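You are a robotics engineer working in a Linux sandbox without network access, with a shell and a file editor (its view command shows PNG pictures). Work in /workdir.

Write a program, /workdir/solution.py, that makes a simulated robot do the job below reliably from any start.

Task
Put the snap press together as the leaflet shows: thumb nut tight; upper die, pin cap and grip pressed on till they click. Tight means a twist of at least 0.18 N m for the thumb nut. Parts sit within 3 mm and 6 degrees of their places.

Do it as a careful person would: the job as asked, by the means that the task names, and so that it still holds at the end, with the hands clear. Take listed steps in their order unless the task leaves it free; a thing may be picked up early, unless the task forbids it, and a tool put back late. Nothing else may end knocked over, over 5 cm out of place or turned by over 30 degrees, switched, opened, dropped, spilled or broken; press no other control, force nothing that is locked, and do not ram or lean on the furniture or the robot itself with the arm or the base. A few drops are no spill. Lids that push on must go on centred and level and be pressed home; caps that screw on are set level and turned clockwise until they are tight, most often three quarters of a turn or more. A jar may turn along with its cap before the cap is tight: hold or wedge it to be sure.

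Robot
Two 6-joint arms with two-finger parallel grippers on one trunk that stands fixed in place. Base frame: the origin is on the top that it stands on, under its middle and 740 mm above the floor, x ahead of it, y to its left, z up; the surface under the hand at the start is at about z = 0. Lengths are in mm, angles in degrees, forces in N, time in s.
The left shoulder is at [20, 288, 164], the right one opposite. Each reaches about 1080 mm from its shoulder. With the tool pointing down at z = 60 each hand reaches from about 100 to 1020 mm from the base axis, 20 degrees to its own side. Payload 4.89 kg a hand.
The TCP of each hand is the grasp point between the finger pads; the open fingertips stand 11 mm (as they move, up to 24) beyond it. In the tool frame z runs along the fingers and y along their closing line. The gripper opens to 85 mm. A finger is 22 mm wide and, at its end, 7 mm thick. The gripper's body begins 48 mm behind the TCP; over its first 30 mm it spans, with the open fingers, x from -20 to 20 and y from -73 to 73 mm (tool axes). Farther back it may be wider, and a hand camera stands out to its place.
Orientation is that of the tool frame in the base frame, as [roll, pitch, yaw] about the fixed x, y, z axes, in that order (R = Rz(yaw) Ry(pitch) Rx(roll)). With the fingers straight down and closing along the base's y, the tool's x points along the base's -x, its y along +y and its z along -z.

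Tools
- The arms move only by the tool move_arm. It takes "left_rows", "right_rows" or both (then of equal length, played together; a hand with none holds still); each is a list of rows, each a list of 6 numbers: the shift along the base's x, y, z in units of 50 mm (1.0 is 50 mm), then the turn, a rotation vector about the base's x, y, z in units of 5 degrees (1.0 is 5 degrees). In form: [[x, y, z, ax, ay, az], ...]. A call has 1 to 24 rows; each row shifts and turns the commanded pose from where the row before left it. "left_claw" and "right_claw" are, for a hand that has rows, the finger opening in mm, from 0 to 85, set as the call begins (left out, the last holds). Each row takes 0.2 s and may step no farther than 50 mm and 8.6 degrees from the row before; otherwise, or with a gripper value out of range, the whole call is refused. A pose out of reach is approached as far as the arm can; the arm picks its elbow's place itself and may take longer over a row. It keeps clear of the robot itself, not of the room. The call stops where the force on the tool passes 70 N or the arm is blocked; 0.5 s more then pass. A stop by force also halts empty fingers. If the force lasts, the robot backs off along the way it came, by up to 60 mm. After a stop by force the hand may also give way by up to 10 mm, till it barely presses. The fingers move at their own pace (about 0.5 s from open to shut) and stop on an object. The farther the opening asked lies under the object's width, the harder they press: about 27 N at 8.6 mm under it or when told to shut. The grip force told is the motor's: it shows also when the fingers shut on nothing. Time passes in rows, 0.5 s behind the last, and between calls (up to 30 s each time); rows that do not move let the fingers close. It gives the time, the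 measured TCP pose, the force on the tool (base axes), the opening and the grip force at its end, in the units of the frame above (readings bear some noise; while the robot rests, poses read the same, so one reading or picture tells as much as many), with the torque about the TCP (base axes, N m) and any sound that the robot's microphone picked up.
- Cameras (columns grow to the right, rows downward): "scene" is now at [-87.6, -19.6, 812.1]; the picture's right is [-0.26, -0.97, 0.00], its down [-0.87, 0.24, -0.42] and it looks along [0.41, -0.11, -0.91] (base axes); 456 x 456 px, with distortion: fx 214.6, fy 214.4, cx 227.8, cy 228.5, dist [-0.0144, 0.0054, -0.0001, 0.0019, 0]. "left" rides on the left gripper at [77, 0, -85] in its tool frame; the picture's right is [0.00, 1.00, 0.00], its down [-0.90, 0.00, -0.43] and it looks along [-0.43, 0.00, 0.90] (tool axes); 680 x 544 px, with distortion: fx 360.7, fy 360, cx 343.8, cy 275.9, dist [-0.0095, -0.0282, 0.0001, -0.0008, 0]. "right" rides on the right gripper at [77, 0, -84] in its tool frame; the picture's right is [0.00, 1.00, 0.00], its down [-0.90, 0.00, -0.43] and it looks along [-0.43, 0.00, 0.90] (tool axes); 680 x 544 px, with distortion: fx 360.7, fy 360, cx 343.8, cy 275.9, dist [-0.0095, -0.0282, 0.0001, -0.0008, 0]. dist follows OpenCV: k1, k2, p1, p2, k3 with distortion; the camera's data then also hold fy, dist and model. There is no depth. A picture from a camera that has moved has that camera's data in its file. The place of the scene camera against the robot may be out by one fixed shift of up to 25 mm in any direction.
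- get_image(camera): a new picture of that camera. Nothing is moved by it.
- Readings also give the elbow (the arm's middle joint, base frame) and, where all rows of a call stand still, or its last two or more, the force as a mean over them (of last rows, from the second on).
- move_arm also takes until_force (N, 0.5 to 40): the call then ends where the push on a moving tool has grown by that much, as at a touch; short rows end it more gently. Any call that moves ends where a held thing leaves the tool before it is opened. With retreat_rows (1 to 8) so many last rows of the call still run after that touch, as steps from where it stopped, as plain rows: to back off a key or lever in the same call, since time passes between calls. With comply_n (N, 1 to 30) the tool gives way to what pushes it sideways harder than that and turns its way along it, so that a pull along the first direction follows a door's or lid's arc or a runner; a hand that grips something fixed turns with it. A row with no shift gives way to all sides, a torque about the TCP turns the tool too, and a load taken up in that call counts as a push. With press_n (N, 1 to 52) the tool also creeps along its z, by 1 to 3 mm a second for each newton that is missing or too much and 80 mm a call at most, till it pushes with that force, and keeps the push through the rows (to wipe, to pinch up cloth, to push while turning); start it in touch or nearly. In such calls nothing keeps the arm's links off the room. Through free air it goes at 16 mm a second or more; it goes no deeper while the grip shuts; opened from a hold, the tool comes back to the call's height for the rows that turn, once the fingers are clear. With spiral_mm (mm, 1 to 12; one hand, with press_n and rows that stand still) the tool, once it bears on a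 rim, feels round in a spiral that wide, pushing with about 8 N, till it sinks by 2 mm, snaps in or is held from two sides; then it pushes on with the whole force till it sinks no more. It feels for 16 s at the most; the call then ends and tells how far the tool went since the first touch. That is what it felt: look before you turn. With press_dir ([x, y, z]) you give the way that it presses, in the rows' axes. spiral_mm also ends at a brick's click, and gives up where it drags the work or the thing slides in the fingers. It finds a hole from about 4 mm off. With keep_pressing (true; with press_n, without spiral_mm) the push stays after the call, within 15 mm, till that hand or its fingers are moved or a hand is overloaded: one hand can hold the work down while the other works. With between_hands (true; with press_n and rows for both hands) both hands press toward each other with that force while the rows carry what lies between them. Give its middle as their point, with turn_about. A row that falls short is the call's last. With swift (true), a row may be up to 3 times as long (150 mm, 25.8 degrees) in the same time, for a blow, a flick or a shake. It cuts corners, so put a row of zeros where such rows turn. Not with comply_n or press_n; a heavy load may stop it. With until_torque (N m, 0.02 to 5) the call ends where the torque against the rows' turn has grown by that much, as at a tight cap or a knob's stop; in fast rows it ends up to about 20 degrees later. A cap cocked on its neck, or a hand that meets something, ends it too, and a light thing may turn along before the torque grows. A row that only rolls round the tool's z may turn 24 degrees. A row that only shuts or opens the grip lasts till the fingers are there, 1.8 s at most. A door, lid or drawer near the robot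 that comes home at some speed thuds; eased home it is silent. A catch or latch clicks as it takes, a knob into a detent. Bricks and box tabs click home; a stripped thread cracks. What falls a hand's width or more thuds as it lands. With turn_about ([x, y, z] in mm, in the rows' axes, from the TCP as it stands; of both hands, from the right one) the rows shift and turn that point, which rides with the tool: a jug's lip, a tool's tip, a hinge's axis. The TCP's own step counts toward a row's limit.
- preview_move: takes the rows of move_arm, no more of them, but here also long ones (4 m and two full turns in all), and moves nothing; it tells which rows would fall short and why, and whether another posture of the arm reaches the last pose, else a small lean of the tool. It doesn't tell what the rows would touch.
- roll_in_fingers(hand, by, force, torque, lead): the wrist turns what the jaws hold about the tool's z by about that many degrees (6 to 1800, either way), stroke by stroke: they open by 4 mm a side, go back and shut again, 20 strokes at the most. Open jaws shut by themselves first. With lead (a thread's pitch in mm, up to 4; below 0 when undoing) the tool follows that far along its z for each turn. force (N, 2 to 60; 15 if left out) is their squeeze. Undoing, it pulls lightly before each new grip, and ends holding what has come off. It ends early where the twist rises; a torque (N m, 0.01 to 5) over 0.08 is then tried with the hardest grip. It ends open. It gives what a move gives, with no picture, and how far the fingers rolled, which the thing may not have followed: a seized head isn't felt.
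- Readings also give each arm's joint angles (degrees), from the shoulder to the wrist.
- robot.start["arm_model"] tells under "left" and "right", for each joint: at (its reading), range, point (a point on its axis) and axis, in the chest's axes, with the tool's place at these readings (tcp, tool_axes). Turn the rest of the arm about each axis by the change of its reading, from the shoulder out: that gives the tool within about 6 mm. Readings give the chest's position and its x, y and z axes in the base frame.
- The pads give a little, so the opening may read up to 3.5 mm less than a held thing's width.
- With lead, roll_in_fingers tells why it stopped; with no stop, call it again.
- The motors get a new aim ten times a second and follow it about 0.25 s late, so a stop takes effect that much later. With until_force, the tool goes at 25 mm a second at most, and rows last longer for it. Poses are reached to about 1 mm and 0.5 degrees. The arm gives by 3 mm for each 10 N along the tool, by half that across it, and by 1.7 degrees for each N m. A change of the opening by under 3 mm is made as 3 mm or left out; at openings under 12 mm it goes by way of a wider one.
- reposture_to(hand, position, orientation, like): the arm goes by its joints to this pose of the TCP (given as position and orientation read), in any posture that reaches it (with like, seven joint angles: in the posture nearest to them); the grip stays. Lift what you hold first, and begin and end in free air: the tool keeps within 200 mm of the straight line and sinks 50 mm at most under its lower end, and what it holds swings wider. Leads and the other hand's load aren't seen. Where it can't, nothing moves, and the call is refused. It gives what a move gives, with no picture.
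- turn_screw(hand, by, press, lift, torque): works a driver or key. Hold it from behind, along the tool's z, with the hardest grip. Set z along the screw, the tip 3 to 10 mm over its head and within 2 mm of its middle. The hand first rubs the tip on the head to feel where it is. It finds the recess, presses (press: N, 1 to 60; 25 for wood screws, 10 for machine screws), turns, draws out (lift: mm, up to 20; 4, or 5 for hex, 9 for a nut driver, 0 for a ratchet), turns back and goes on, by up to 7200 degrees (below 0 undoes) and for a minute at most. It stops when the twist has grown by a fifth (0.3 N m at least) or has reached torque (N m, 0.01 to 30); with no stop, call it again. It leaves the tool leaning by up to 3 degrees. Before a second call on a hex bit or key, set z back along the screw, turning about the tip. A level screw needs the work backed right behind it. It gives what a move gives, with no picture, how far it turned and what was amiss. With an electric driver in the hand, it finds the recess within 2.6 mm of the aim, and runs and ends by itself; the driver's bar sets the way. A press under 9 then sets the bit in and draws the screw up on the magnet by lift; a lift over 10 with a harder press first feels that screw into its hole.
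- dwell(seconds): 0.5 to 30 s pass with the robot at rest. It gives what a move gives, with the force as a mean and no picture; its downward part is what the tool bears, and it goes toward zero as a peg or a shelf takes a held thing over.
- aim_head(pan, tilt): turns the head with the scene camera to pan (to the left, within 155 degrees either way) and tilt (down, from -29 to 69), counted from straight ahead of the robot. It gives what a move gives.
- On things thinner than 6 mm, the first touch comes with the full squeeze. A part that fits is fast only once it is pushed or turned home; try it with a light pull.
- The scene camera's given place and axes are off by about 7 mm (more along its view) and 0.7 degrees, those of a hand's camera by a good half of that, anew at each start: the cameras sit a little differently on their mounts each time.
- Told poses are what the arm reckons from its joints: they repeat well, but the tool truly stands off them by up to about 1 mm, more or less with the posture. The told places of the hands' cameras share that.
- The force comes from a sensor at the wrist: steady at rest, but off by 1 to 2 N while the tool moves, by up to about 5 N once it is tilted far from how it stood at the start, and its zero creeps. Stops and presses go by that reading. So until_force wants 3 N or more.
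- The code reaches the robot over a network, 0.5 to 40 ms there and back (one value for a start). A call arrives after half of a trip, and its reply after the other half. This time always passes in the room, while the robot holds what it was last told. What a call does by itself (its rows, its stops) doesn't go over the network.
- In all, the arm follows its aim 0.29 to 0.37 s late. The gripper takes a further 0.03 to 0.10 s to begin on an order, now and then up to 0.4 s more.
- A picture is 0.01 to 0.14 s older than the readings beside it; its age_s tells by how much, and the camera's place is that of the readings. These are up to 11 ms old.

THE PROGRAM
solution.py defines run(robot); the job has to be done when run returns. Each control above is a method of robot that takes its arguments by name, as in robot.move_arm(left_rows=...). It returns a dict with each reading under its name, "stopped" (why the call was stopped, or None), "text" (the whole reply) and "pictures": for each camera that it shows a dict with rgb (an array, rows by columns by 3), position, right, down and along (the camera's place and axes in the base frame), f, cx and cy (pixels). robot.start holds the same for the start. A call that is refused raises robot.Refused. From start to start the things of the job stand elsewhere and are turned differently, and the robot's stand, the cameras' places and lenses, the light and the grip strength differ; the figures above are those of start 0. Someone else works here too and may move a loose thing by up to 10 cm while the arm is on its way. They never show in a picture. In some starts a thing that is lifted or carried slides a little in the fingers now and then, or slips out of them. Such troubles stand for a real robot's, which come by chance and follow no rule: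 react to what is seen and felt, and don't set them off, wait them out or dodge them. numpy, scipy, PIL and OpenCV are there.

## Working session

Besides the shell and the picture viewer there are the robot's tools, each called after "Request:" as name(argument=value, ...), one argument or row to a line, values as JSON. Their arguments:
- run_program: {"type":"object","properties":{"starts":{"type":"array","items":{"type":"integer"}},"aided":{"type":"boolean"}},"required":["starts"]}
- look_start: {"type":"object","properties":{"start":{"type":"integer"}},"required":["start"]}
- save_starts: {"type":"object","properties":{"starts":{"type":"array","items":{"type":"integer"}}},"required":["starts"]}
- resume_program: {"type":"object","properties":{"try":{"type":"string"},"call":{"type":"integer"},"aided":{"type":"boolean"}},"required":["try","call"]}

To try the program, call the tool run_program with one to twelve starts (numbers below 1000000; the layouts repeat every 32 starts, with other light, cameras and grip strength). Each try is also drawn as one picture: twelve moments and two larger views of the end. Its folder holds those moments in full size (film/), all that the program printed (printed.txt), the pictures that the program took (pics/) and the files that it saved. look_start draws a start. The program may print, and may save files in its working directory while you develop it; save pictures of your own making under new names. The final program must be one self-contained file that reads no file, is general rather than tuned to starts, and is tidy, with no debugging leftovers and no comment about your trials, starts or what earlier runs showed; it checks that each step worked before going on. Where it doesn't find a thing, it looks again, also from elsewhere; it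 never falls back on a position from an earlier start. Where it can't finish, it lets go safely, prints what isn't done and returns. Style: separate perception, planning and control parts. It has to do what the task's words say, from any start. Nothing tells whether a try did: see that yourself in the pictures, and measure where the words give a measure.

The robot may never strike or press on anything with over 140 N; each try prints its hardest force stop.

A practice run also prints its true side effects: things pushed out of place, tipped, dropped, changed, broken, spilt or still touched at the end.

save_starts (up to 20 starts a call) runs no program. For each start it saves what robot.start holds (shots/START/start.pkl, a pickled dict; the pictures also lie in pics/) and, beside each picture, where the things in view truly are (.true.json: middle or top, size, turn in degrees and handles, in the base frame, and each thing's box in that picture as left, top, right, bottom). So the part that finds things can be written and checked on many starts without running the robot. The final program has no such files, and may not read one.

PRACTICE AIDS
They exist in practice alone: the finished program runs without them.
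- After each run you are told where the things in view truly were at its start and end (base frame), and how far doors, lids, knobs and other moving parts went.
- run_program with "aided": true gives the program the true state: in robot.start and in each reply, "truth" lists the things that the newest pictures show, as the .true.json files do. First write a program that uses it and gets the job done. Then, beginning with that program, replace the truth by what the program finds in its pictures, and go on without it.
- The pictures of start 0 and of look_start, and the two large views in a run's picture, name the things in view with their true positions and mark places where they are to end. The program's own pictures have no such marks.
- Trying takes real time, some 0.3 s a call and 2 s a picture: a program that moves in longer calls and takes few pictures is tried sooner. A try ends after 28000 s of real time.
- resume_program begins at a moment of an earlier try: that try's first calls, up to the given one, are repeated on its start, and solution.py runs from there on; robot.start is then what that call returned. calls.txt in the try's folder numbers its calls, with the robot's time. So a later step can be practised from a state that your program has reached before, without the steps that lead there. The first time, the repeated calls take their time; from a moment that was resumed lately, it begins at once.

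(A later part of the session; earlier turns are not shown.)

```bash
cd /workdir; wc -l src/*.py dev/*.py dev/s/*.py; ls runs | tail -8
```

```text
   360 src/a_geometry.py
   246 src/b_models.py
   471 src/c_perception.py
   375 src/d_planning.py
   137 src/e_control.py
   235 src/f_workshop.py
   220 src/g_job.py
    43 dev/base.py
     7 dev/build.py
    31 dev/collect.py
    48 dev/collect2.py
    11 dev/data.py
    27 dev/dims.py
    11 dev/dm.py
   131 dev/fit.py
    89 dev/kin0.py
    80 dev/lib.py
    30 dev/m_boards.py
    15 dev/m_fing.py
    44 dev/m_parts.py
    26 dev/m_press.py
    15 dev/mont.py
    12 dev/ortho.py
    15 dev/tri.py
   132 dev/wrap.py
     6 dev/s/s1.py
    13 dev/s/s2.py
    21 dev/s/s3.py
    11 dev/s/s4.py
    16 dev/s/s5.py
     9 dev/s/s6.py
    13 dev/s/s7.py
    12 dev/s/s8.py
    28 dev/s/s9.py
  2940 total
023_start5
024_start5
025_start5
026_start5
027_start5
028_start5
029_start5
030_start5
```

```bash
cd /workdir; cat src/g_job.py; cat dev/s/s8.py
```

```text
class Assembly:
    """The steps of the leaflet."""

    def __init__(self, shop):
        self.shop = shop

    def braces(self, helper, name, place, obstacles):
        back, point = BACKS[name]
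        return braces(helper.side, carry(self.shop.things[back].pose, point), -place.way, obstacles)

    def place_of(self, name):
        shop, part = self.shop, PARTS[name]
        place = Place(shop.things[part.host], part.seat, part.seat[:3, 2] * part.lead)
        if name not in BACKS:
            return place
        return replace(place, helpers={
            shop.other(helper).side: arm_solids(helper.side, brace, 0).moved(SAME, -14)
            for helper in shop.hands.values()
            for brace in itertools.islice(self.braces(helper, name, place, shop.obstacles()), 1)})

    def pick(self, hand, thing, grasp, views):
        shop, width = self.shop, PARTS[thing.name].width
        shop.travel(hand, thing.pose @ grasp, width + PICK_PLAY)
        for _ in range(2):
            views.append(shop.look(hand))
            if not follow_up(thing, views, shop.known):
                raise Trouble(f"the {thing.name} has been moved")
            hand.creep(thing.pose @ grasp)
            hand.settle(thing.pose @ grasp)
        hand.grip()
        if abs(hand.opening - width) > 3.5:
            hand.rest(1, claw=width + PICK_PLAY)
            raise Trouble(f"the fingers missed the {thing.name}")
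        hand.load, hand.held = thing, as_gripped(thing.name, inverse(hand.pose) @ thing.pose)
        hand.line(shift(0, 0, LIFT) @ hand.pose, 8)

    def lay_down(self, hand, stopovers):
        """Puts the load down at the first of these places that suits the way it is held."""
        shop, thing = self.shop, hand.load
        settings = (plan_seat(thing.name, hand.side, inverse(hand.held), stopover, shop.obstacles(thing))
                    for stopover in stopovers)
        for _, stopover in filter(None, settings):
            shop.travel(hand, hand.carrying(stopover.poised))
            self.slide(hand, stopover, 4)
            self.release(hand)
            return
        raise Trouble(f"there is no room to lay the {thing.name} down")

    def fetch(self, name, place):
        """Gives a hand that holds a part in a way that suits a place."""
        shop = self.shop
        for _ in range(4):
            for hand in shop.hands.values():
                if hand.load and plan_seat(name, hand.side, inverse(hand.held), place, shop.obstacles(hand.load)):
                    return hand
                if hand.load:
                    self.lay_down(hand, stopovers(hand.load, shop.boards, shop.obstacles(hand.load)))
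            views, thing = shop.locate(name), shop.things[name]
            if name == "return spring" and thing.pose[2, 2] < -0.3:
                thing.pose = thing.about_centre(turn(180, 0, 0)).pose
            near = shop.nearest_hand(thing.centre)
            move = plan_move(thing, (near.side, shop.other(near).side), place, shop.boards, shop.obstacles(thing))
            if move is None:
                break
            side, grasp, goal = move
            self.pick(shop.hands[side], thing, grasp, views)
            if goal is place:
                return shop.hands[side]
            self.lay_down(shop.hands[side], [goal])
        raise Trouble(f"there is no way to take the {name}")

    def gauge(self, hand, host, views):
        """Measures how the load sits in the fingers, and where its host is."""
        shop, thing, known = self.shop, hand.load, self.shop.known
        slack = [(view, BETWEEN_ARMS) for view in views[1:]]
        shop.track_press(views, shop.other(hand))
        seen = sightings(shop.press, views, known)
        pinch = hand.pose @ shift(0, 0, fingertip(hand.opening) - 8)
        freedoms = [(thing, (3, 0.25, 3, 0.5, 6, 0.5), pinch)]
        seen += sightings(thing, views, known)
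        if host is not shop.press:
            seen += sightings(host, views, known)
            freedoms.append((host, (0.7, 0.7, 0.7, 1, 1, 0 if host.model.is_round else 1)))
        fit(seen, freedoms + slack, (8, 6, 4, 3, 2, 2))
        if sharpness(sightings(thing, views, known)) > 0.3:
            hand.held = inverse(hand.pose) @ thing.pose

    def line_up(self, hand, place):
        """Brings the load before its place and measures it there."""
        shop, thing = self.shop, hand.load
        shop.travel(hand, hand.carrying(place.poised))
        hand.creep(hand.carrying(place.poised))
        views = [shop.look(hand)]
        at_seat = arm_solids(hand.side, hand.carrying(place.pose), hand.opening + RELEASE_PLAY)
        lengthwise = [thing.centre + hand.pose[:3, :3] @ way for way in ((1, 0, 0), (1, 0, 1), (0, 0, 1), (1, 0, -1))]
        views += shop.look_at(shop.other(hand), thing, lengthwise, (170, 210, 260), (75, 60, 45, 30), at_seat)
        self.gauge(hand, place.host, views)
        hand.settle(hand.carrying(place.poised))

    def depth_left(self, hand, place):
        return (place.pose - hand.pose @ hand.held)[:3, 3] @ place.way

    def slide(self, hand, place, force=6):
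        """Moves the load along its way in till it meets something; gives how far it is from the seat."""
        hand.line(shift(*2.5 * place.way) @ hand.carrying(place.pose), 2.5, until_force=force)
        return self.depth_left(hand, place)

    def insert(self, hand, place):
        """Slides the load to its seat; where it catches, it feels round for the way in."""
        for _ in range(4):
            caught = self.slide(hand, place)
            if caught < 1.6:
                return
            hand.play([hand.aim] * 2, press_n=8, press_dir=place.way.tolist(), spiral_mm=3)
            left = self.depth_left(hand, place)
            if left > caught - 1.2:
                break
            place = place.at(shift(*left * place.way) @ hand.pose @ hand.held)
        raise Trouble(f"the {hand.load.name} doesn't go in")

    def release(self, hand):
        thing = hand.load
        thing.pose = hand.pose @ hand.held
        hand.load = None
        hand.rest(1, claw=PARTS[thing.name].width + RELEASE_PLAY)
        self.shop.withdraw(hand)

    def bring(self, name, place):
        """Lines a part up before a place; gives the hand, and the place as turned to suit the grasp."""
        hand = self.fetch(name, place)
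        setting = plan_seat(name, hand.side, inverse(hand.held), place, self.shop.obstacles(hand.load))
        if setting is None:
            raise Trouble(f"the {name} can't be set as it is held")
        self.line_up(hand, setting[1])
        return hand, setting[1]

    def set_down(self, name, place):
        hand, place = self.bring(name, place)
        self.insert(hand, place)
        self.release(hand)
        return self.inspect(name, place)

    def inspect(self, name, place):
        """Makes sure that a part which was let go sits at its place; gives views of it."""
        shop, thing = self.shop, self.shop.things[name]
        thing.pose = place.pose
        views = [shop.look(hand) for hand in shop.hands.values()]
        seen = sightings(thing, views, shop.known)
        fit(seen + sightings(shop.press, views, shop.known),
            [(thing, (1, 1, 1, 1.5, 1.5, 0 if thing.model.is_round else 1.5))] + [(view, BETWEEN_ARMS) for view in views],
            (6, 4, 3, 2))
        if sharpness(seen) < 0.25 or not thing.is_near(place.pose, 2.5, 5):
            views = shop.locate(name)
            if not shop.things[name].is_near(place.pose, 3, 6):
                raise Trouble(f"the {name} doesn't sit at its place")
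        return views

    def brace(self, hand, place):
        """Sets the other hand's shut fingertips behind what takes this one's load."""
        shop, helper = self.shop, self.shop.other(hand)
        obstacles = shop.space(helper).obstacles + arm_solids(hand.side, hand.carrying(place.pose), hand.opening)
        brace = next(self.braces(helper, hand.load.name, place, obstacles), None)
        if brace is None:
            raise Trouble(f"there is no room for both hands at the {hand.load.name}")
        poised = hand.aim
        helper.rest(1, claw=0)
        shop.travel(helper, brace)
        helper.creep(brace)
        if not np.allclose(hand.aim, poised):
            shop.travel(hand, poised, give_way=False)
            hand.creep(poised)
        if not helper.line(shift(*-(BRACE_LEAD + 5) * place.way) @ brace, 1.5, until_force=3):
            raise Trouble(f"the {helper.side} hand has missed the {BACKS[hand.load.name][0]}")

    def stroke(self, hand, poses, twist):
        """Turns the nut through these poses and goes back.

        Gives whether the twist was reached, and how far aside the nut seems to be from where it was taken to be.
        """
        width, free = PARTS["thumb nut"].width, hand.force
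        hand.grip()
        if abs(hand.opening - width) > 3.5:
            hand.rest(1, claw=width + RELEASE_PLAY)
            raise Trouble("the fingers missed the thumb nut")
        push = hand.force - free
        reached = hand.play(poses[1:], until_torque=twist)
        push += hand.force
        hand.rest(1, claw=width + RELEASE_PLAY)
        push -= hand.force
        got_to = np.argmin([angle_between(pose[:3, 1], hand.pose[:3, 1]) for pose in poses])
        hand.play(poses[got_to::-1])
        return reached, push * (0.06, 0.06, 0)

    def tighten(self):
        """Screws the thumb nut down till it resists in two strokes running, then firmly home."""
        shop = self.shop
        nut, seat = shop.things["thumb nut"], self.place_of("thumb nut").pose
        side, poses = max(((side, plan_stroke(side, seat, shop.obstacles(nut))) for side in SIDES),
                          key=lambda plan: len(plan[1]))
        hand, resisted = shop.hands[side], 0
        shop.travel(hand, poses[0], PARTS[nut.name].width + RELEASE_PLAY)
        hand.creep(poses[0])
        for _ in range(3200 // (STROKE_STEP * (len(poses) - 1))):
            reached, aside = self.stroke(hand, poses, 0.24)
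            poses = [shift(*aside) @ pose for pose in poses]
            hand.play(poses[:1])
            resisted = resisted + 1 if reached else 0
            if resisted == 2:
                break
        slow = [between(a, b, share / 4) for a, b in zip(poses[:6], poses[1:]) for share in range(4)]
        self.stroke(hand, slow, 0.42)
        nut.pose = seat
        shop.withdraw(hand)


def run(robot):
    shop = Workshop(robot)
    shop.survey()
def script(job,shop):
    h,pl=job.bring('upper die',job.place_of('upper die')); job.brace(h,pl); o=shop.other(h); mark('braced '+dsc(o.pose))
    PX.verbose=1
    stay=o.pose
    for k in range(18):
        y=(o.pose-stay)[:3,3]@pl.way
        drive({h:[shift(*1.0*pl.way)@h.aim]*3,o:[shift(*-((k>6)*0.5+y)*pl.way)@o.aim]*3})
        log('left',round(job.depth_left(h,pl),2),'yield',round(y,2),'clicks',h.clicks)
        if h.clicks or -h.force@pl.way>32: break
    log(PX.last.get('heard')); mark('pushed')
    v=shop.look(h); show([v],[h.load,shop.things['ram']],'after',pad=40)
    log(PX.truth['upper die'],PX.truth['ram'])
```

```bash
cd /workdir; cat src/a_geometry.py src/b_models.py
```

```text
"""Puts the snap press together as its leaflet shows.

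Lengths are in mm, angles in degrees, forces in N.  A pose is a 4 x 4 matrix.
The file has five parts: geometry and models, perception, planning, control,
and the job itself.
"""
import copy
import functools
import itertools
import math
from dataclasses import dataclass, field, replace

import cv2
import numpy as np
from scipy.spatial.transform import Rotation


class Trouble(Exception):
    """A step went wrong in a way that another attempt may put right."""


# =============================================================================
# Geometry and models
# =============================================================================

SAME = np.eye(4)
UP = np.array([0.0, 0.0, 1.0])


def shift(x, y, z):
    pose = np.eye(4)
    pose[:3, 3] = x, y, z
    return pose


def turn(x, y, z):
    """The pose that turns by this rotation vector."""
    pose = np.eye(4)
    pose[:3, :3] = cv2.Rodrigues(np.radians(np.array([x, y, z], float)))[0]
    return pose


def inverse(pose):
    back = np.eye(4)
    back[:3, :3] = pose[:3, :3].T
    back[:3, 3] = -pose[:3, 3] @ pose[:3, :3]
    return back


def carry(pose, points):
    return np.asarray(points, float) @ pose[:3, :3].T + pose[:3, 3]


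def placed(pose, balls):
    return np.hstack([carry(pose, balls[:, :3]), balls[:, 3:]])


def cross(a, b):
    return np.array([a[1] * b[2] - a[2] * b[1], a[2] * b[0] - a[0] * b[2], a[0] * b[1] - a[1] * b[0]])


def unit(vector):
    vector = np.asarray(vector, float)
    return vector / (np.linalg.norm(vector, axis=-1, keepdims=True) + 1e-12)


def rotation_vector(pose):
    return Rotation.from_matrix(pose[:3, :3]).as_rotvec(degrees=True)


def angle_between(a, b):
    return math.degrees(math.acos(np.clip(unit(a) @ unit(b), -1, 1)))


def pointing(axis):
    """The least turn that takes z to this direction."""
    hinge = cross(UP, unit(axis))
    hinge = unit(hinge) if np.linalg.norm(hinge) > 1e-9 else np.array([1.0, 0, 0])
    return turn(*hinge * angle_between(UP, axis))


def leaning(heading, tilt, roll=0):
    """A tool orientation: z points down, tilted towards the heading.

    With no roll the camera is on the upper side of the hand.
    """
    return turn(0, 0, heading) @ turn(0, -tilt, 0) @ turn(180, 0, 0) @ turn(0, 0, roll)


def between(a, b, share):
    """The pose at this share of the straight way from a to b."""
    pose = turn(*share * rotation_vector(b @ inverse(a))) @ a
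    pose[:3, 3] = a[:3, 3] + share * (b[:3, 3] - a[:3, 3])
    return pose


def spread(low, high, step):
    """Evenly spaced values from low to high, no more than a step apart."""
    return np.linspace(low, high, max(1, math.ceil(abs(high - low) / step - 1e-9)) + 1)


class Solids:
    """A set of boxes and cylinders that answers distance and sight queries.

    A row holds a frame (9 + 3 numbers), half sizes (3), whether it is round,
    and a margin that is added to distances from it.
    """

    def __init__(self, rows=()):
        self.rows = np.array(rows, float).reshape(-1, 17)
        self.axes = self.rows[:, :9].reshape(-1, 3, 3)
        self.centres = self.rows[:, 9:12]
        self.halves = self.rows[:, 12:15]
        self.round = self.rows[:, 15] > 0
        self.margins = self.rows[:, 16]

    @classmethod
    def one(cls, frame, halves, is_round):
        return cls([[*frame[:3, :3].ravel(), *frame[:3, 3], *halves, is_round, 0]])

    @classmethod
    def union(cls, sets):
        return cls(np.vstack([np.zeros((0, 17))] + [s.rows for s in sets]))

    def __add__(self, other):
        return Solids.union([self, other])

    def moved(self, pose, margin=0.0):
        rows = self.rows.copy()
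        rows[:, :9] = (pose[:3, :3] @ self.axes).reshape(-1, 9)
        rows[:, 9:12] = carry(pose, self.centres)
        rows[:, 16] += margin
        return Solids(rows)

    def grown(self, by):
        rows = self.rows.copy()
        rows[:, 12:15] += by
        return Solids(rows)

    def near(self, point, reach):
        return Solids(self.rows[self.distances(np.array([point]))[:, 0] < reach])

    def above(self, height):
        return Solids(self.rows[self.centres[:, 2] + (np.abs(self.axes[:, 2]) * self.halves).sum(1) > height])

    def in_line(self, point, eye, reach):
        """The solids that may stand between the eye and what lies within reach of a point."""
        way = point - eye
        shares = np.clip((self.centres - eye) @ way / (way @ way), 0, 1)
        aside = np.linalg.norm(self.centres - eye - shares[:, None] * way, axis=1)
        return Solids(self.rows[aside < reach + np.linalg.norm(self.halves, axis=1)])

    def local(self, points):
        """The x, y and z of every point in every solid's frame."""
        axes = self.axes.transpose(2, 0, 1)
        return axes @ points.T - (axes * self.centres).sum(2, keepdims=True)

    def distances(self, points):
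        """Signed distance of every point from every solid."""
        x, y, z = np.abs(self.local(points))
        x[self.round], y[self.round] = np.sqrt(x[self.round] ** 2 + y[self.round] ** 2), -1e6
        x, y, z = (values - half[:, None] for values, half in zip((x, y, z), self.halves.T))
        outside = np.sqrt(np.maximum(x, 0) ** 2 + np.maximum(y, 0) ** 2 + np.maximum(z, 0) ** 2)
        return outside + np.minimum(np.maximum(np.maximum(x, y), z), 0) + self.margins[:, None]

    def clearance(self, balls, cap=60.0):
        """Least gap to these balls (x, y, z, radius), told up to a cap."""
        middle = balls[:, :3].mean(0)
        reach = (np.linalg.norm(balls[:, :3] - middle, axis=1) + balls[:, 3]).max()
        close = self.near(middle, reach + cap)
        return (close.distances(balls[:, :3]) - balls[:, 3]).min(initial=cap)

    def hide(self, points, eye):
        """Which points lie behind a solid as seen from the eye."""
        start = self.local(points)
        ray = self.local(np.array([eye])) - start
        ray[np.abs(ray) < 1e-9] = 1e-9
        halves = self.halves.T[..., None] - 0.15
        first, second = (-halves - start) / ray, (halves - start) / ray
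        enter, leave = np.minimum(first, second), np.maximum(first, second)
        flat, slope = start[:2, self.round], ray[:2, self.round]
        a, b = (slope ** 2).sum(0), (slope * flat).sum(0)
        root = np.sqrt(np.maximum(b * b - a * ((flat ** 2).sum(0) - halves[0, self.round] ** 2), 0))
        enter[0, self.round], leave[0, self.round] = (-b - root) / a, (-b + root) / a
        enter, leave = enter.max(0), leave.min(0)
        return ((leave > np.maximum(enter, 0)) & (enter < 1)).any(0)


class Shape:
    """A piece of a model: its solid, its edges and balls that cover its skin."""

    solid = Solids()
    edges = np.zeros((0, 6))
    balls = np.zeros((0, 4))

    def contour(self, eye):
        """Points and tangents of the edges that depend on the viewpoint."""
        return np.zeros((0, 6))


def line_edges(a, b, step):
    a, b = np.asarray(a, float), np.asarray(b, float)
    count = max(2, round(np.linalg.norm(b - a) / step))
    shares = (np.arange(count)[:, None] + 0.5) / count
    return np.hstack([a + (b - a) * shares, np.tile(unit(b - a), (count, 1))])


def circle_edges(centre, axis, radius, step):
    across, along = pointing(axis)[:3, :2].T
    angles = np.linspace(0, 2 * np.pi, max(10, round(2 * np.pi * radius / step)), endpoint=False)[:, None]
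    return np.hstack([np.asarray(centre) + radius * (across * np.cos(angles) + along * np.sin(angles)),
                      along * np.cos(angles) - across * np.sin(angles)])


class Line(Shape):
    def __init__(self, a, b, step=3):
        self.edges = line_edges(a, b, step)


class Ring(Shape):
    def __init__(self, centre, radius, axis=UP, step=2.5):
        self.edges = circle_edges(centre, axis, radius, step)


class Box(Shape):
    """A box; step is the spacing of its edge samples (None: no edges to be seen).

    joined names the faces, such as '-z', along which it merges with a neighbour.
    """

    def __init__(self, xs, ys, zs, step=None, joined=(), frame=SAME, grid=8):
        self.spans = np.sort(np.array([xs, ys, zs], float))
        self.frame, self.grid = frame, grid
        self.solid = Solids.one(frame @ shift(*self.spans.mean(1)), np.ptp(self.spans, axis=1) / 2, False)
        lines = []
        for along, sides in itertools.product(range(3), itertools.product((0, 1), repeat=2)):
            across = [axis for axis in range(3) if axis != along]
            if step and not any("-+"[side] + "xyz"[axis] in joined for axis, side in zip(across, sides)):
                ends = np.empty((2, 3))
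                ends[:, along] = self.spans[along]
                ends[:, across] = self.spans[across, sides]
                lines.append(line_edges(*carry(frame, ends), step))
        self.edges = np.vstack([Shape.edges] + lines)

    def balls(self):
        points = np.array(list(itertools.product(*(spread(*span, self.grid) for span in self.spans))))
        on_skin = (np.isclose(points, self.spans[:, 0]) | np.isclose(points, self.spans[:, 1])).any(1)
        return np.pad(carry(self.frame, points[on_skin]), ((0, 0), (0, 1)))

    @property
    def corners(self):
        return carry(self.frame, list(itertools.product(*self.spans)))


class Rod(Shape):
    """A cylinder, or a cone if two radii are given; rims tells which ends show an edge."""

    def __init__(self, a, b, radius, step=None, rims="ab"):
        self.a, self.b = np.asarray(a, float), np.asarray(b, float)
        self.radii = np.broadcast_to(np.asarray(radius, float), 2)
        self.step, self.axis, self.length = step, unit(self.b - self.a), np.linalg.norm(self.b - self.a)
        self.solid = Solids.one(shift(*(self.a + self.b) / 2) @ pointing(self.axis),
                                (self.radii.min(), self.radii.min(), self.length / 2), True)
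        if step:
            self.edges = np.vstack([Shape.edges] + [
                circle_edges(end, self.axis, r, step)
                for key, end, r in zip("ab", (self.a, self.b), self.radii) if key in rims])

    def hoops(self, shares, step):
        return np.vstack([circle_edges(self.a + share * (self.b - self.a), self.axis,
                                       np.interp(share, (0, 1), self.radii), step)[:, :3] for share in shares])

    def balls(self):
        return np.pad(self.hoops(spread(0, 1, 12 / self.length), 8), ((0, 0), (0, 1)))

    def corners(self):
        return self.hoops((0, 1), 4)

    def contour(self, eye):
        height = (eye - self.a) @ self.axis
        outward = eye - self.a - height * self.axis
        radius = self.radii[0] + (self.radii[1] - self.radii[0]) * height / self.length
        cosine = radius / (np.linalg.norm(outward) + 1e-9)
        if not self.step or abs(cosine) >= 1:
            return super().contour(eye)
        outward = unit(outward)
        sideways = cross(self.axis, outward) * math.sqrt(1 - cosine ** 2)
        return np.vstack([line_edges(self.a + side * self.radii[0], self.b + side * self.radii[1], self.step)
                          for side in (outward * cosine + sideways, outward * cosine - sideways)])


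def rod_balls(a, b, radius):
    shares = spread(0, 1, radius / np.linalg.norm(b - a))[:, None]
    return np.hstack([a + (b - a) * shares, np.full_like(shares, radius)])


class Link(Rod):
    """A rod with round ends, as the links of the robot have."""

    def balls(self):
        return rod_balls(self.a, self.b, self.radii[0])


class Model:
    """The shape of one rigid thing in its own frame.

    The shapes are of the colour named, the trim is of any other.  twins are
    the turns about its centre after which its silhouette is much the same.
    """

    def __init__(self, *shapes, colour="grey", trim=(), twins=()):
        self.coloured, self.shapes, self.colour = shapes, (*shapes, *trim), colour
        self.twins = [SAME] + [turn(*vector) for vector in twins]
        self.solids = Solids.union([shape.solid for shape in self.shapes])
        self.edges = np.vstack([shape.edges for shape in self.shapes])

    def balls(self):
        return np.vstack([shape.balls for shape in self.shapes])

    def hulls(self):
        return [shape.corners for shape in self.coloured if len(shape.solid.rows)]

    def centre(self):
        corners = np.vstack(self.hulls or [self.edges[:, :3]])
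        return (corners.min(0) + corners.max(0)) / 2

    def girth(self):
        """The middle one of its three extents."""
        return np.median(np.ptp(np.vstack(self.hulls), axis=0))

    def is_round(self):
        return not any(isinstance(shape, Box) for shape in self.shapes)

    def radius(self):
        return np.linalg.norm(np.vstack([self.edges[:, :3], *self.hulls]) - self.centre, axis=1).max()

    def outline(self, eye):
        """Points and tangents of the edges that the thing itself does not hide."""
        edges = np.vstack([self.edges] + [shape.contour(eye) for shape in self.shapes])
        return edges[~self.solids.hide(edges[:, :3], eye)]


def upright(x, y, zs, radius, step=None, rims="ab"):
    return Rod((x, y, zs[0]), (x, y, zs[1]), radius, step, rims)


def section(zs, radius, rims="ab", step=2.0):
    """A stretch of a turned part, whose axis is z."""
    return upright(0, 0, zs, radius, step, rims)


# --- The press.  Its frame lies under the middle of its board: the threaded stud
# --- stands at -x, and the head reaches out to -y.

DIE_Y, POST_Y, STUD_X, DOWEL_X = -35.0, 5.0, -70.0, 60.0
PLATE_TOP, ANVIL_TOP, HEAD_TOP = 29.3, 43.0, 130.0
PIVOT = (0.0, 30.0, 180.6)
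FORK_HALF = 15.4
BOARD_TOP = 8.0

PRESS = Model(
    Box((-35, 35), (-64, 86), (17.5, PLATE_TOP)),
    upright(0, DIE_Y, (100, HEAD_TOP), 18.95, 3), Ring((0, DIE_Y, HEAD_TOP), 11.8),
    Box((-13.6, 13.6), (-21, 13), (100, HEAD_TOP), 4, joined=("-y", "+y")),
    Box((-15, 15), (13, 50), (100, HEAD_TOP)),
    Box((-15, 15), (30, 68), (PLATE_TOP, HEAD_TOP)),
    Box((-15, 15), (68, 80), (PLATE_TOP, 95)),
    Box((-7.8, 7.8), (16, 42), (HEAD_TOP, 170)),
    *(Box((side * 7.8, side * FORK_HALF), (13.2, 46.8), (HEAD_TOP, 195.8), 3, joined=("-z",)) for side in (-1, 1)),
    *(Ring((side * FORK_HALF, *PIVOT[1:]), 4.55, (1, 0, 0)) for side in (-1, 1)),
    colour="green", twins=[(0, 0, 180)],
    trim=(upright(0, DIE_Y, (PLATE_TOP, ANVIL_TOP), 14.2, 3), Ring((0, DIE_Y, ANVIL_TOP), 5.4),
          *(upright(x, POST_Y, (17.5, PLATE_TOP), 11.3, 3) for x in (STUD_X, DOWEL_X)),
          upright(STUD_X, POST_Y, (PLATE_TOP, 48), 3), upright(DOWEL_X, POST_Y, (PLATE_TOP, 45), 3)))

PRESS_BOARD = Model(Box((-95, 95), (-110, 110), (0, 17.5)), colour="brown")

SMALL_BOARD = Model(
    Box((-95, 95), (-85, 85), (0, 7.8), 8),
    Box((40, 80), (-75, 75), (7.8, 29.7), 8),
    *(upright(0, y, (7.8, 17.5), 6.7, 4) for y in (-45, 45)),
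    colour="brown", twins=[(0, 0, 90), (0, 0, 180), (0, 0, 270)])

LEVER_BOARD = Model(
    Box((-109.7, 109.7), (-109.7, 109.7), (0, 7.8), 8),
    Box((-95, -65), (55, 85), (7.8, 29.7), 6),
    upright(-80, -70, (7.8, 29.5), 4.3, 4),
    *(Box((-25, 25), (y - 3.9, y + 3.9), (7.8, 17.7), 6) for y in (-45, 45)),
    *(Box((50, 100), (y - 4.8, y + 4.8), (7.8, 17.7), 6) for y in (-5, 85)),
    *(Box((x - 3, x + 3), (y - 4.8, y + 4.8), (17.7, 24)) for x in (64.5, 85.5) for y in (-5, 85)),
    colour="brown", twins=[(0, 0, 90), (0, 0, 180), (0, 0, 270)])

LEAFLET = Model(
    Box((0, 4), (-210, 210), (0, 297), 12, frame=shift(-96.5, 0, 0) @ turn(0, 27, 0)), colour="paper",
    trim=(Box((38, 96.5), (-210, 210), (0, 265)), Box((-25, 38), (-210, 210), (0, 135))))

# --- The parts.  Each goes to its seat along its own -z.  A turned part has its
# --- origin in the middle of the end that goes first.

TANG = shift(0, -105, 0) @ turn(65, 0, 0)

MODELS = {
    "edge guide": Model(
        Box((-87, 76.8), (-14.85, 14.85), (0, 4.85), 4),
        Box((-39.7, 39.7), (-14.85, -11.3), (4.85, 20.75), 4, joined=("-z",)),
        *(Ring((x, 0, 4.85), 3.8) for x in (STUD_X, DOWEL_X)), twins=[(0, 0, 180)]),
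    "thumb nut": Model(section((0, 4), 7.85, "a"), section((4, 15), 14.1), Ring((0, 0, 15), 3.1),
                       Ring((0, 0, 0), 3.1), twins=[(180, 0, 0)]),
    "lower die": Model(section((0, 11), 3.8, ""), section((11, 22), 9.5, "a"), section((22, 22.9), (9.5, 8.7), "b"),
                       colour="brass"),
    "guide bushing": Model(section((0, 2), (8.35, 10), "a"), section((2, 28), 10, "b"), section((28, 37), 15.35),
                           Ring((0, 0, 37), 12.6), Ring((0, 0, 0), 7.4), colour="brass"),
    "return spring": Model(section((0.8, 25.4), 10.2), colour="wire"),
    "ram": Model(section((0, 6), 3, ""), section((6, 79.8), 6.9, "a", 3), section((79.8, 88.4), 12.35),
                 upright(0, 0, (88.4, 90), 8)),
    "upper die": Model(section((0, 14), 6.95), section((14, 16), (6.95, 5.4), "b"), Ring((0, 0, 0), 4.2),
                       colour="brass", twins=[(180, 0, 0)]),
    "press lever": Model(
        Box((-6.9, 6.9), (-105, 15), (-9.8, 9.8), 4),
        *(Ring((side * 6.9, 0, 0), 4.55, (1, 0, 0)) for side in (-1, 1)),
        colour="green", twins=[(0, 0, 180), (0, 180, 0), (180, 0, 0)],
        trim=(Rod(*carry(TANG, [(0, 0, 0), (0, 0, 9)]), 6.9, 3, "b"),
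              Rod(*carry(TANG, [(0, 0, 9), (0, 0, 57)]), 5, 3, ""))),
    "pivot pin": Model(section((0, 9.5), 3, ""), section((9.5, 42), 4, "a"), section((42, 51.6), 9.5)),
    "pin cap": Model(section((0, 12.5), 10), section((12.5, 14), (10, 8.5), "b"), Ring((0, 0, 0), 4.2),
                     colour="red", twins=[(180, 0, 0)]),
    "lever grip": Model(section((0, 4), (11.4, 10.35), "a"), section((4, 35), (10.35, 11.35), "", 3),
                        section((35, 66), (11.35, 12.35), "", 3), section((66, 72), (12.35, 9), "b"),
                        Ring((0, 0, 0), 6.2), twins=[(180, 0, 0)]),
}


@dataclass(frozen=True)
class Part:
    """How a part is handled.

    seat is its pose on its host, and lead how far before that it is still
    clear of what takes it.  The fingers hold it on a stretch (span) of the z
    axis of the handle, closing along the handle's y on that width; slant is
    the best angle between them and the handle's -z.
    """
    host: str
    seat: np.ndarray
    lead: float
    span: tuple
    width: float
    slant: float
    handle: np.ndarray = field(default_factory=lambda: SAME)


PARTS = {
    "edge guide": Part("press", shift(0, POST_Y, 30), 24, (42, 68), 29.7, 70,
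                       shift(0, 0, 2.4) @ turn(0, -90, 0)),
    "thumb nut": Part("press", shift(STUD_X, POST_Y, 35), 13, (4, 15), 28, 20),
    "lower die": Part("press", shift(0, DIE_Y, ANVIL_TOP - 11), 16, (11, 22), 19, 50),
    "guide bushing": Part("press", shift(0, DIE_Y, HEAD_TOP - 28), 33, (28, 37), 30.5, 0),
    "return spring": Part("guide bushing", shift(0, 0, 32), 10, (10, 25.4), 20.5, 0),
    "ram": Part("guide bushing", shift(0, 0, -22), 85, (80, 88), 25, 0),
    "upper die": Part("ram", shift(0, 0, 6) @ turn(180, 0, 0), 8.5, (0, 14), 14, 130),
    "press lever": Part("press", shift(*PIVOT), 31, (40, 75), 13.8, 90, turn(90, 0, 0) @ turn(0, 0, 90)),
    "pivot pin": Part("press", shift(*PIVOT) @ turn(0, -90, 0) @ shift(0, 0, -42 + FORK_HALF), 47, (42, 51.6), 19, 40),
    "pin cap": Part("pivot pin", shift(0, 0, 9.5) @ turn(180, 0, 0), 15, (2, 12.5), 20, 40),
    "lever grip": Part("press lever", TANG @ shift(0, 0, 9), 54, (25, 64), 23, 60),
}

# For each push fit, the thing and the point on it that the other hand holds against the push.
BACKS = {
    "upper die": ("ram", (0, 0, 90)),
    "pin cap": ("pivot pin", (0, 0, 52)),
    "lever grip": ("press", (0, 47, 186)),
}

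THREAD_LENGTH = 5.5

# Where the boards keep the parts that they have a place for.
HOMES = {
    "lower die": ("small board", shift(60, -45, 19)),
    "ram": ("small board", shift(60, 45, 8)),
    "upper die": ("small board", shift(-60, -45, 24) @ turn(180, 0, 0)),
    "pivot pin": ("lever board", shift(-80, 70, 8.5)),
    "press lever": ("lever board", shift(75, 85, 28)),
}

# --- The robot.  The left arm is the mirror image of the right one.

SIDES = {"left": 1, "right": -1}
MIRROR = np.diag([1.0, -1, 1, 1])
SHOULDER = np.array([60.0, -420, 164])
UPPER_ARM, FOREARM, WRIST_OFFSET, WRIST_LINK, TOOL_LENGTH = 425.0, 392.0, 134.0, 100.0, 242.0
JOINT_RANGE = np.array([[-160, 160], [-90, 108], [6, 160], [-62, 268], [14, 166], [-170, 170]], float)
CAMERA_PLACE = np.array([77.0, 0, -85])
FULL_OPENING = 85.0

ROOM = Model(
    Box((-400, 1000), (-1000, 1000), (-100, 0)),
    Box((735, 1000), (-1000, 1000), (0, 1000)),
    Box((200, 1000), (-1000, 1000), (730, 1000)),
    upright(0, 0, (0, 150), 62), Rod((0, 0, 100), (-60, 0, 900), 35),
    *(upright(SHOULDER[0], side * SHOULDER[1], (0, 235), 75) for side in (-1, 1)))

# What stands at the two ends of the bench, in whose middle the press is.
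BENCH_ENDS = Model(Box((-500, 700), (-1200, -650), (0, 1000)), Box((-130, 700), (655, 1200), (0, 1000)))


def fingertip(opening):
    """How far the fingertips stand beyond the TCP: they swing forward as they shut."""
    return math.sqrt(57.5 ** 2 - (opening / 2 - 5.7) ** 2) - 33.5


@functools.lru_cache(maxsize=None)
def hand_model(opening, with_camera=True):
    """The gripper in the tool frame, at an opening in whole mm."""
    tip, half = fingertip(opening), opening / 2
    swing = math.radians(46 * (1 - opening / FULL_OPENING) - 7)
    shapes = [Link((0, 0, -150), (0, 0, -128), 39), Rod((0, 0, -115), (0, 0, -102), 39),
              Box((-20, 20), (-38, 38), (-103, -62), grid=20),
              Box((-58, -32), (-20, 20), (-120, -82), grid=13)]
    if with_camera:
        shapes += [Box((-14, 14), (-16, 16), (-28, 0), frame=shift(74, 0, -87) @ turn(0, -25.5, 0), grid=14),
                   Link((38, 0, -122), (66, 0, -108), 10)]
    for side in (-1, 1):
        knuckle = (side * (30.6 + 31.7 * math.cos(swing)), -83.5 + 31.7 * math.sin(swing))
        heel = (side * (half + 25.5), tip - 51)
        shapes += [Box((-11, 11), (side * half, side * (half + 7.5)), (tip - 37.5, tip), grid=7.5),
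                   Box((-9, 9), (side * (half + 7.5), side * (half + 13.5)), (tip - 40, tip - 4), grid=9)]
        for x in (-1, 1):
            shapes += [Link((x * 7, *knuckle), (x * 7, *heel), 8),
                       Link((x * 12.5, side * 13.2, -77.5), (x * 8, side * (half + 7.6), tip - 44.5), 7.5)]
    return Model(*shapes)


def pad_model(opening):
    """The sharp edges of the finger pads that the hand's own camera sees."""
    tip, lines = fingertip(opening) - 0.8, []
    for side in (-1, 1):
        face, seam, back = (side * (opening / 2 + depth) for depth in (0, 1.25, 6.5))
        lines += [Line((11, seam, tip - 36), (11, seam, tip - 5), 2),
                  Line((11, back, tip - 36), (11, back, tip - 5), 2),
                  Line((11, seam, tip - 37.5), (11, back, tip - 37.5), 1),
                  Line((-11, face, tip - 36), (-11, face, tip - 5), 2),
                  Line((-7, face, tip), (7, face, tip), 2),
                  Line((10, seam, tip - 1.2), (10, back, tip - 1.2), 1)]
    return Model(*lines)


def arm_chain(side, joints):
    """The tool pose at these joint angles, and the links as (end, end, radius)."""
    pan, lift, elbow, pitch, yaw, roll = np.radians(joints)
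    ahead = np.array([math.cos(pan), math.sin(pan), 0])
    across = np.array([-ahead[1], ahead[0], 0])

    def along(angle):
        return ahead * math.sin(angle) + UP * math.cos(angle)

    bend = SHOULDER + UPPER_ARM * along(lift)
    wrist = bend + FOREARM * along(lift + elbow)
    link = along(lift + elbow - pitch + math.pi / 2)
    centre = wrist + WRIST_OFFSET * across + WRIST_LINK * link
    z = along(lift + elbow - pitch + math.pi) * math.sin(yaw) + across * math.cos(yaw)
    x = -link * math.cos(roll) - cross(z, link) * math.sin(roll)
    pose = np.eye(4)
    pose[:3] = np.column_stack([x, cross(z, x), z, centre + TOOL_LENGTH * z])
    links = [(SHOULDER + 138 * across, bend + 138 * across, 62), (bend + 138 * across, bend, 62),
             (bend + 7 * across, wrist + 7 * across, 48), (wrist - 10 * across, wrist + 134 * across, 50),
             (centre - 120 * link, centre + 10 * link, 50), (centre - 20 * z, centre + 80 * z, 48)]
    if side == "left":
        flip = MIRROR[:3, :3]
        return MIRROR @ pose @ MIRROR, [(flip @ a, flip @ b, radius) for a, b, radius in links]
    return pose, links


def arm_joints(side, pose, slack=0.0):
    """The elbow-up joint angles that reach a tool pose, or None."""
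    if side == "left":
        pose = MIRROR @ pose @ MIRROR
    x, z = pose[:3, 0], pose[:3, 2]
    centre = pose[:3, 3] - TOOL_LENGTH * z - SHOULDER
    reach = math.hypot(centre[0], centre[1])
    if reach < WRIST_OFFSET + 30 - slack:
        return None
    pan = math.atan2(centre[1], centre[0]) - math.asin(WRIST_OFFSET / reach)
    ahead = np.array([math.cos(pan), math.sin(pan), 0])
    across = np.array([-ahead[1], ahead[0], 0])
    slope = math.atan2(z @ ahead, z[2]) % (2 * math.pi) - math.pi / 2
    link = ahead * math.sin(slope) + UP * math.cos(slope)
    wrist = centre - WRIST_OFFSET * across - WRIST_LINK * link
    cosine = (wrist @ wrist - UPPER_ARM ** 2 - FOREARM ** 2) / (2 * UPPER_ARM * FOREARM)
    if abs(cosine) > 1:
        return None
    elbow = math.acos(cosine)
    lift = math.atan2(wrist @ ahead, wrist[2]) - math.atan2(FOREARM * math.sin(elbow), UPPER_ARM + FOREARM * cosine)
    joints = np.degrees([pan, lift, elbow, lift + elbow + math.pi / 2 - slope,
                         math.acos(np.clip(z @ across, -1, 1)), math.atan2(-x @ cross(z, link), -x @ link)])
    within = np.all(joints >= JOINT_RANGE[:, 0] - slack) and np.all(joints <= JOINT_RANGE[:, 1] + slack)
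    return joints if within else None
```

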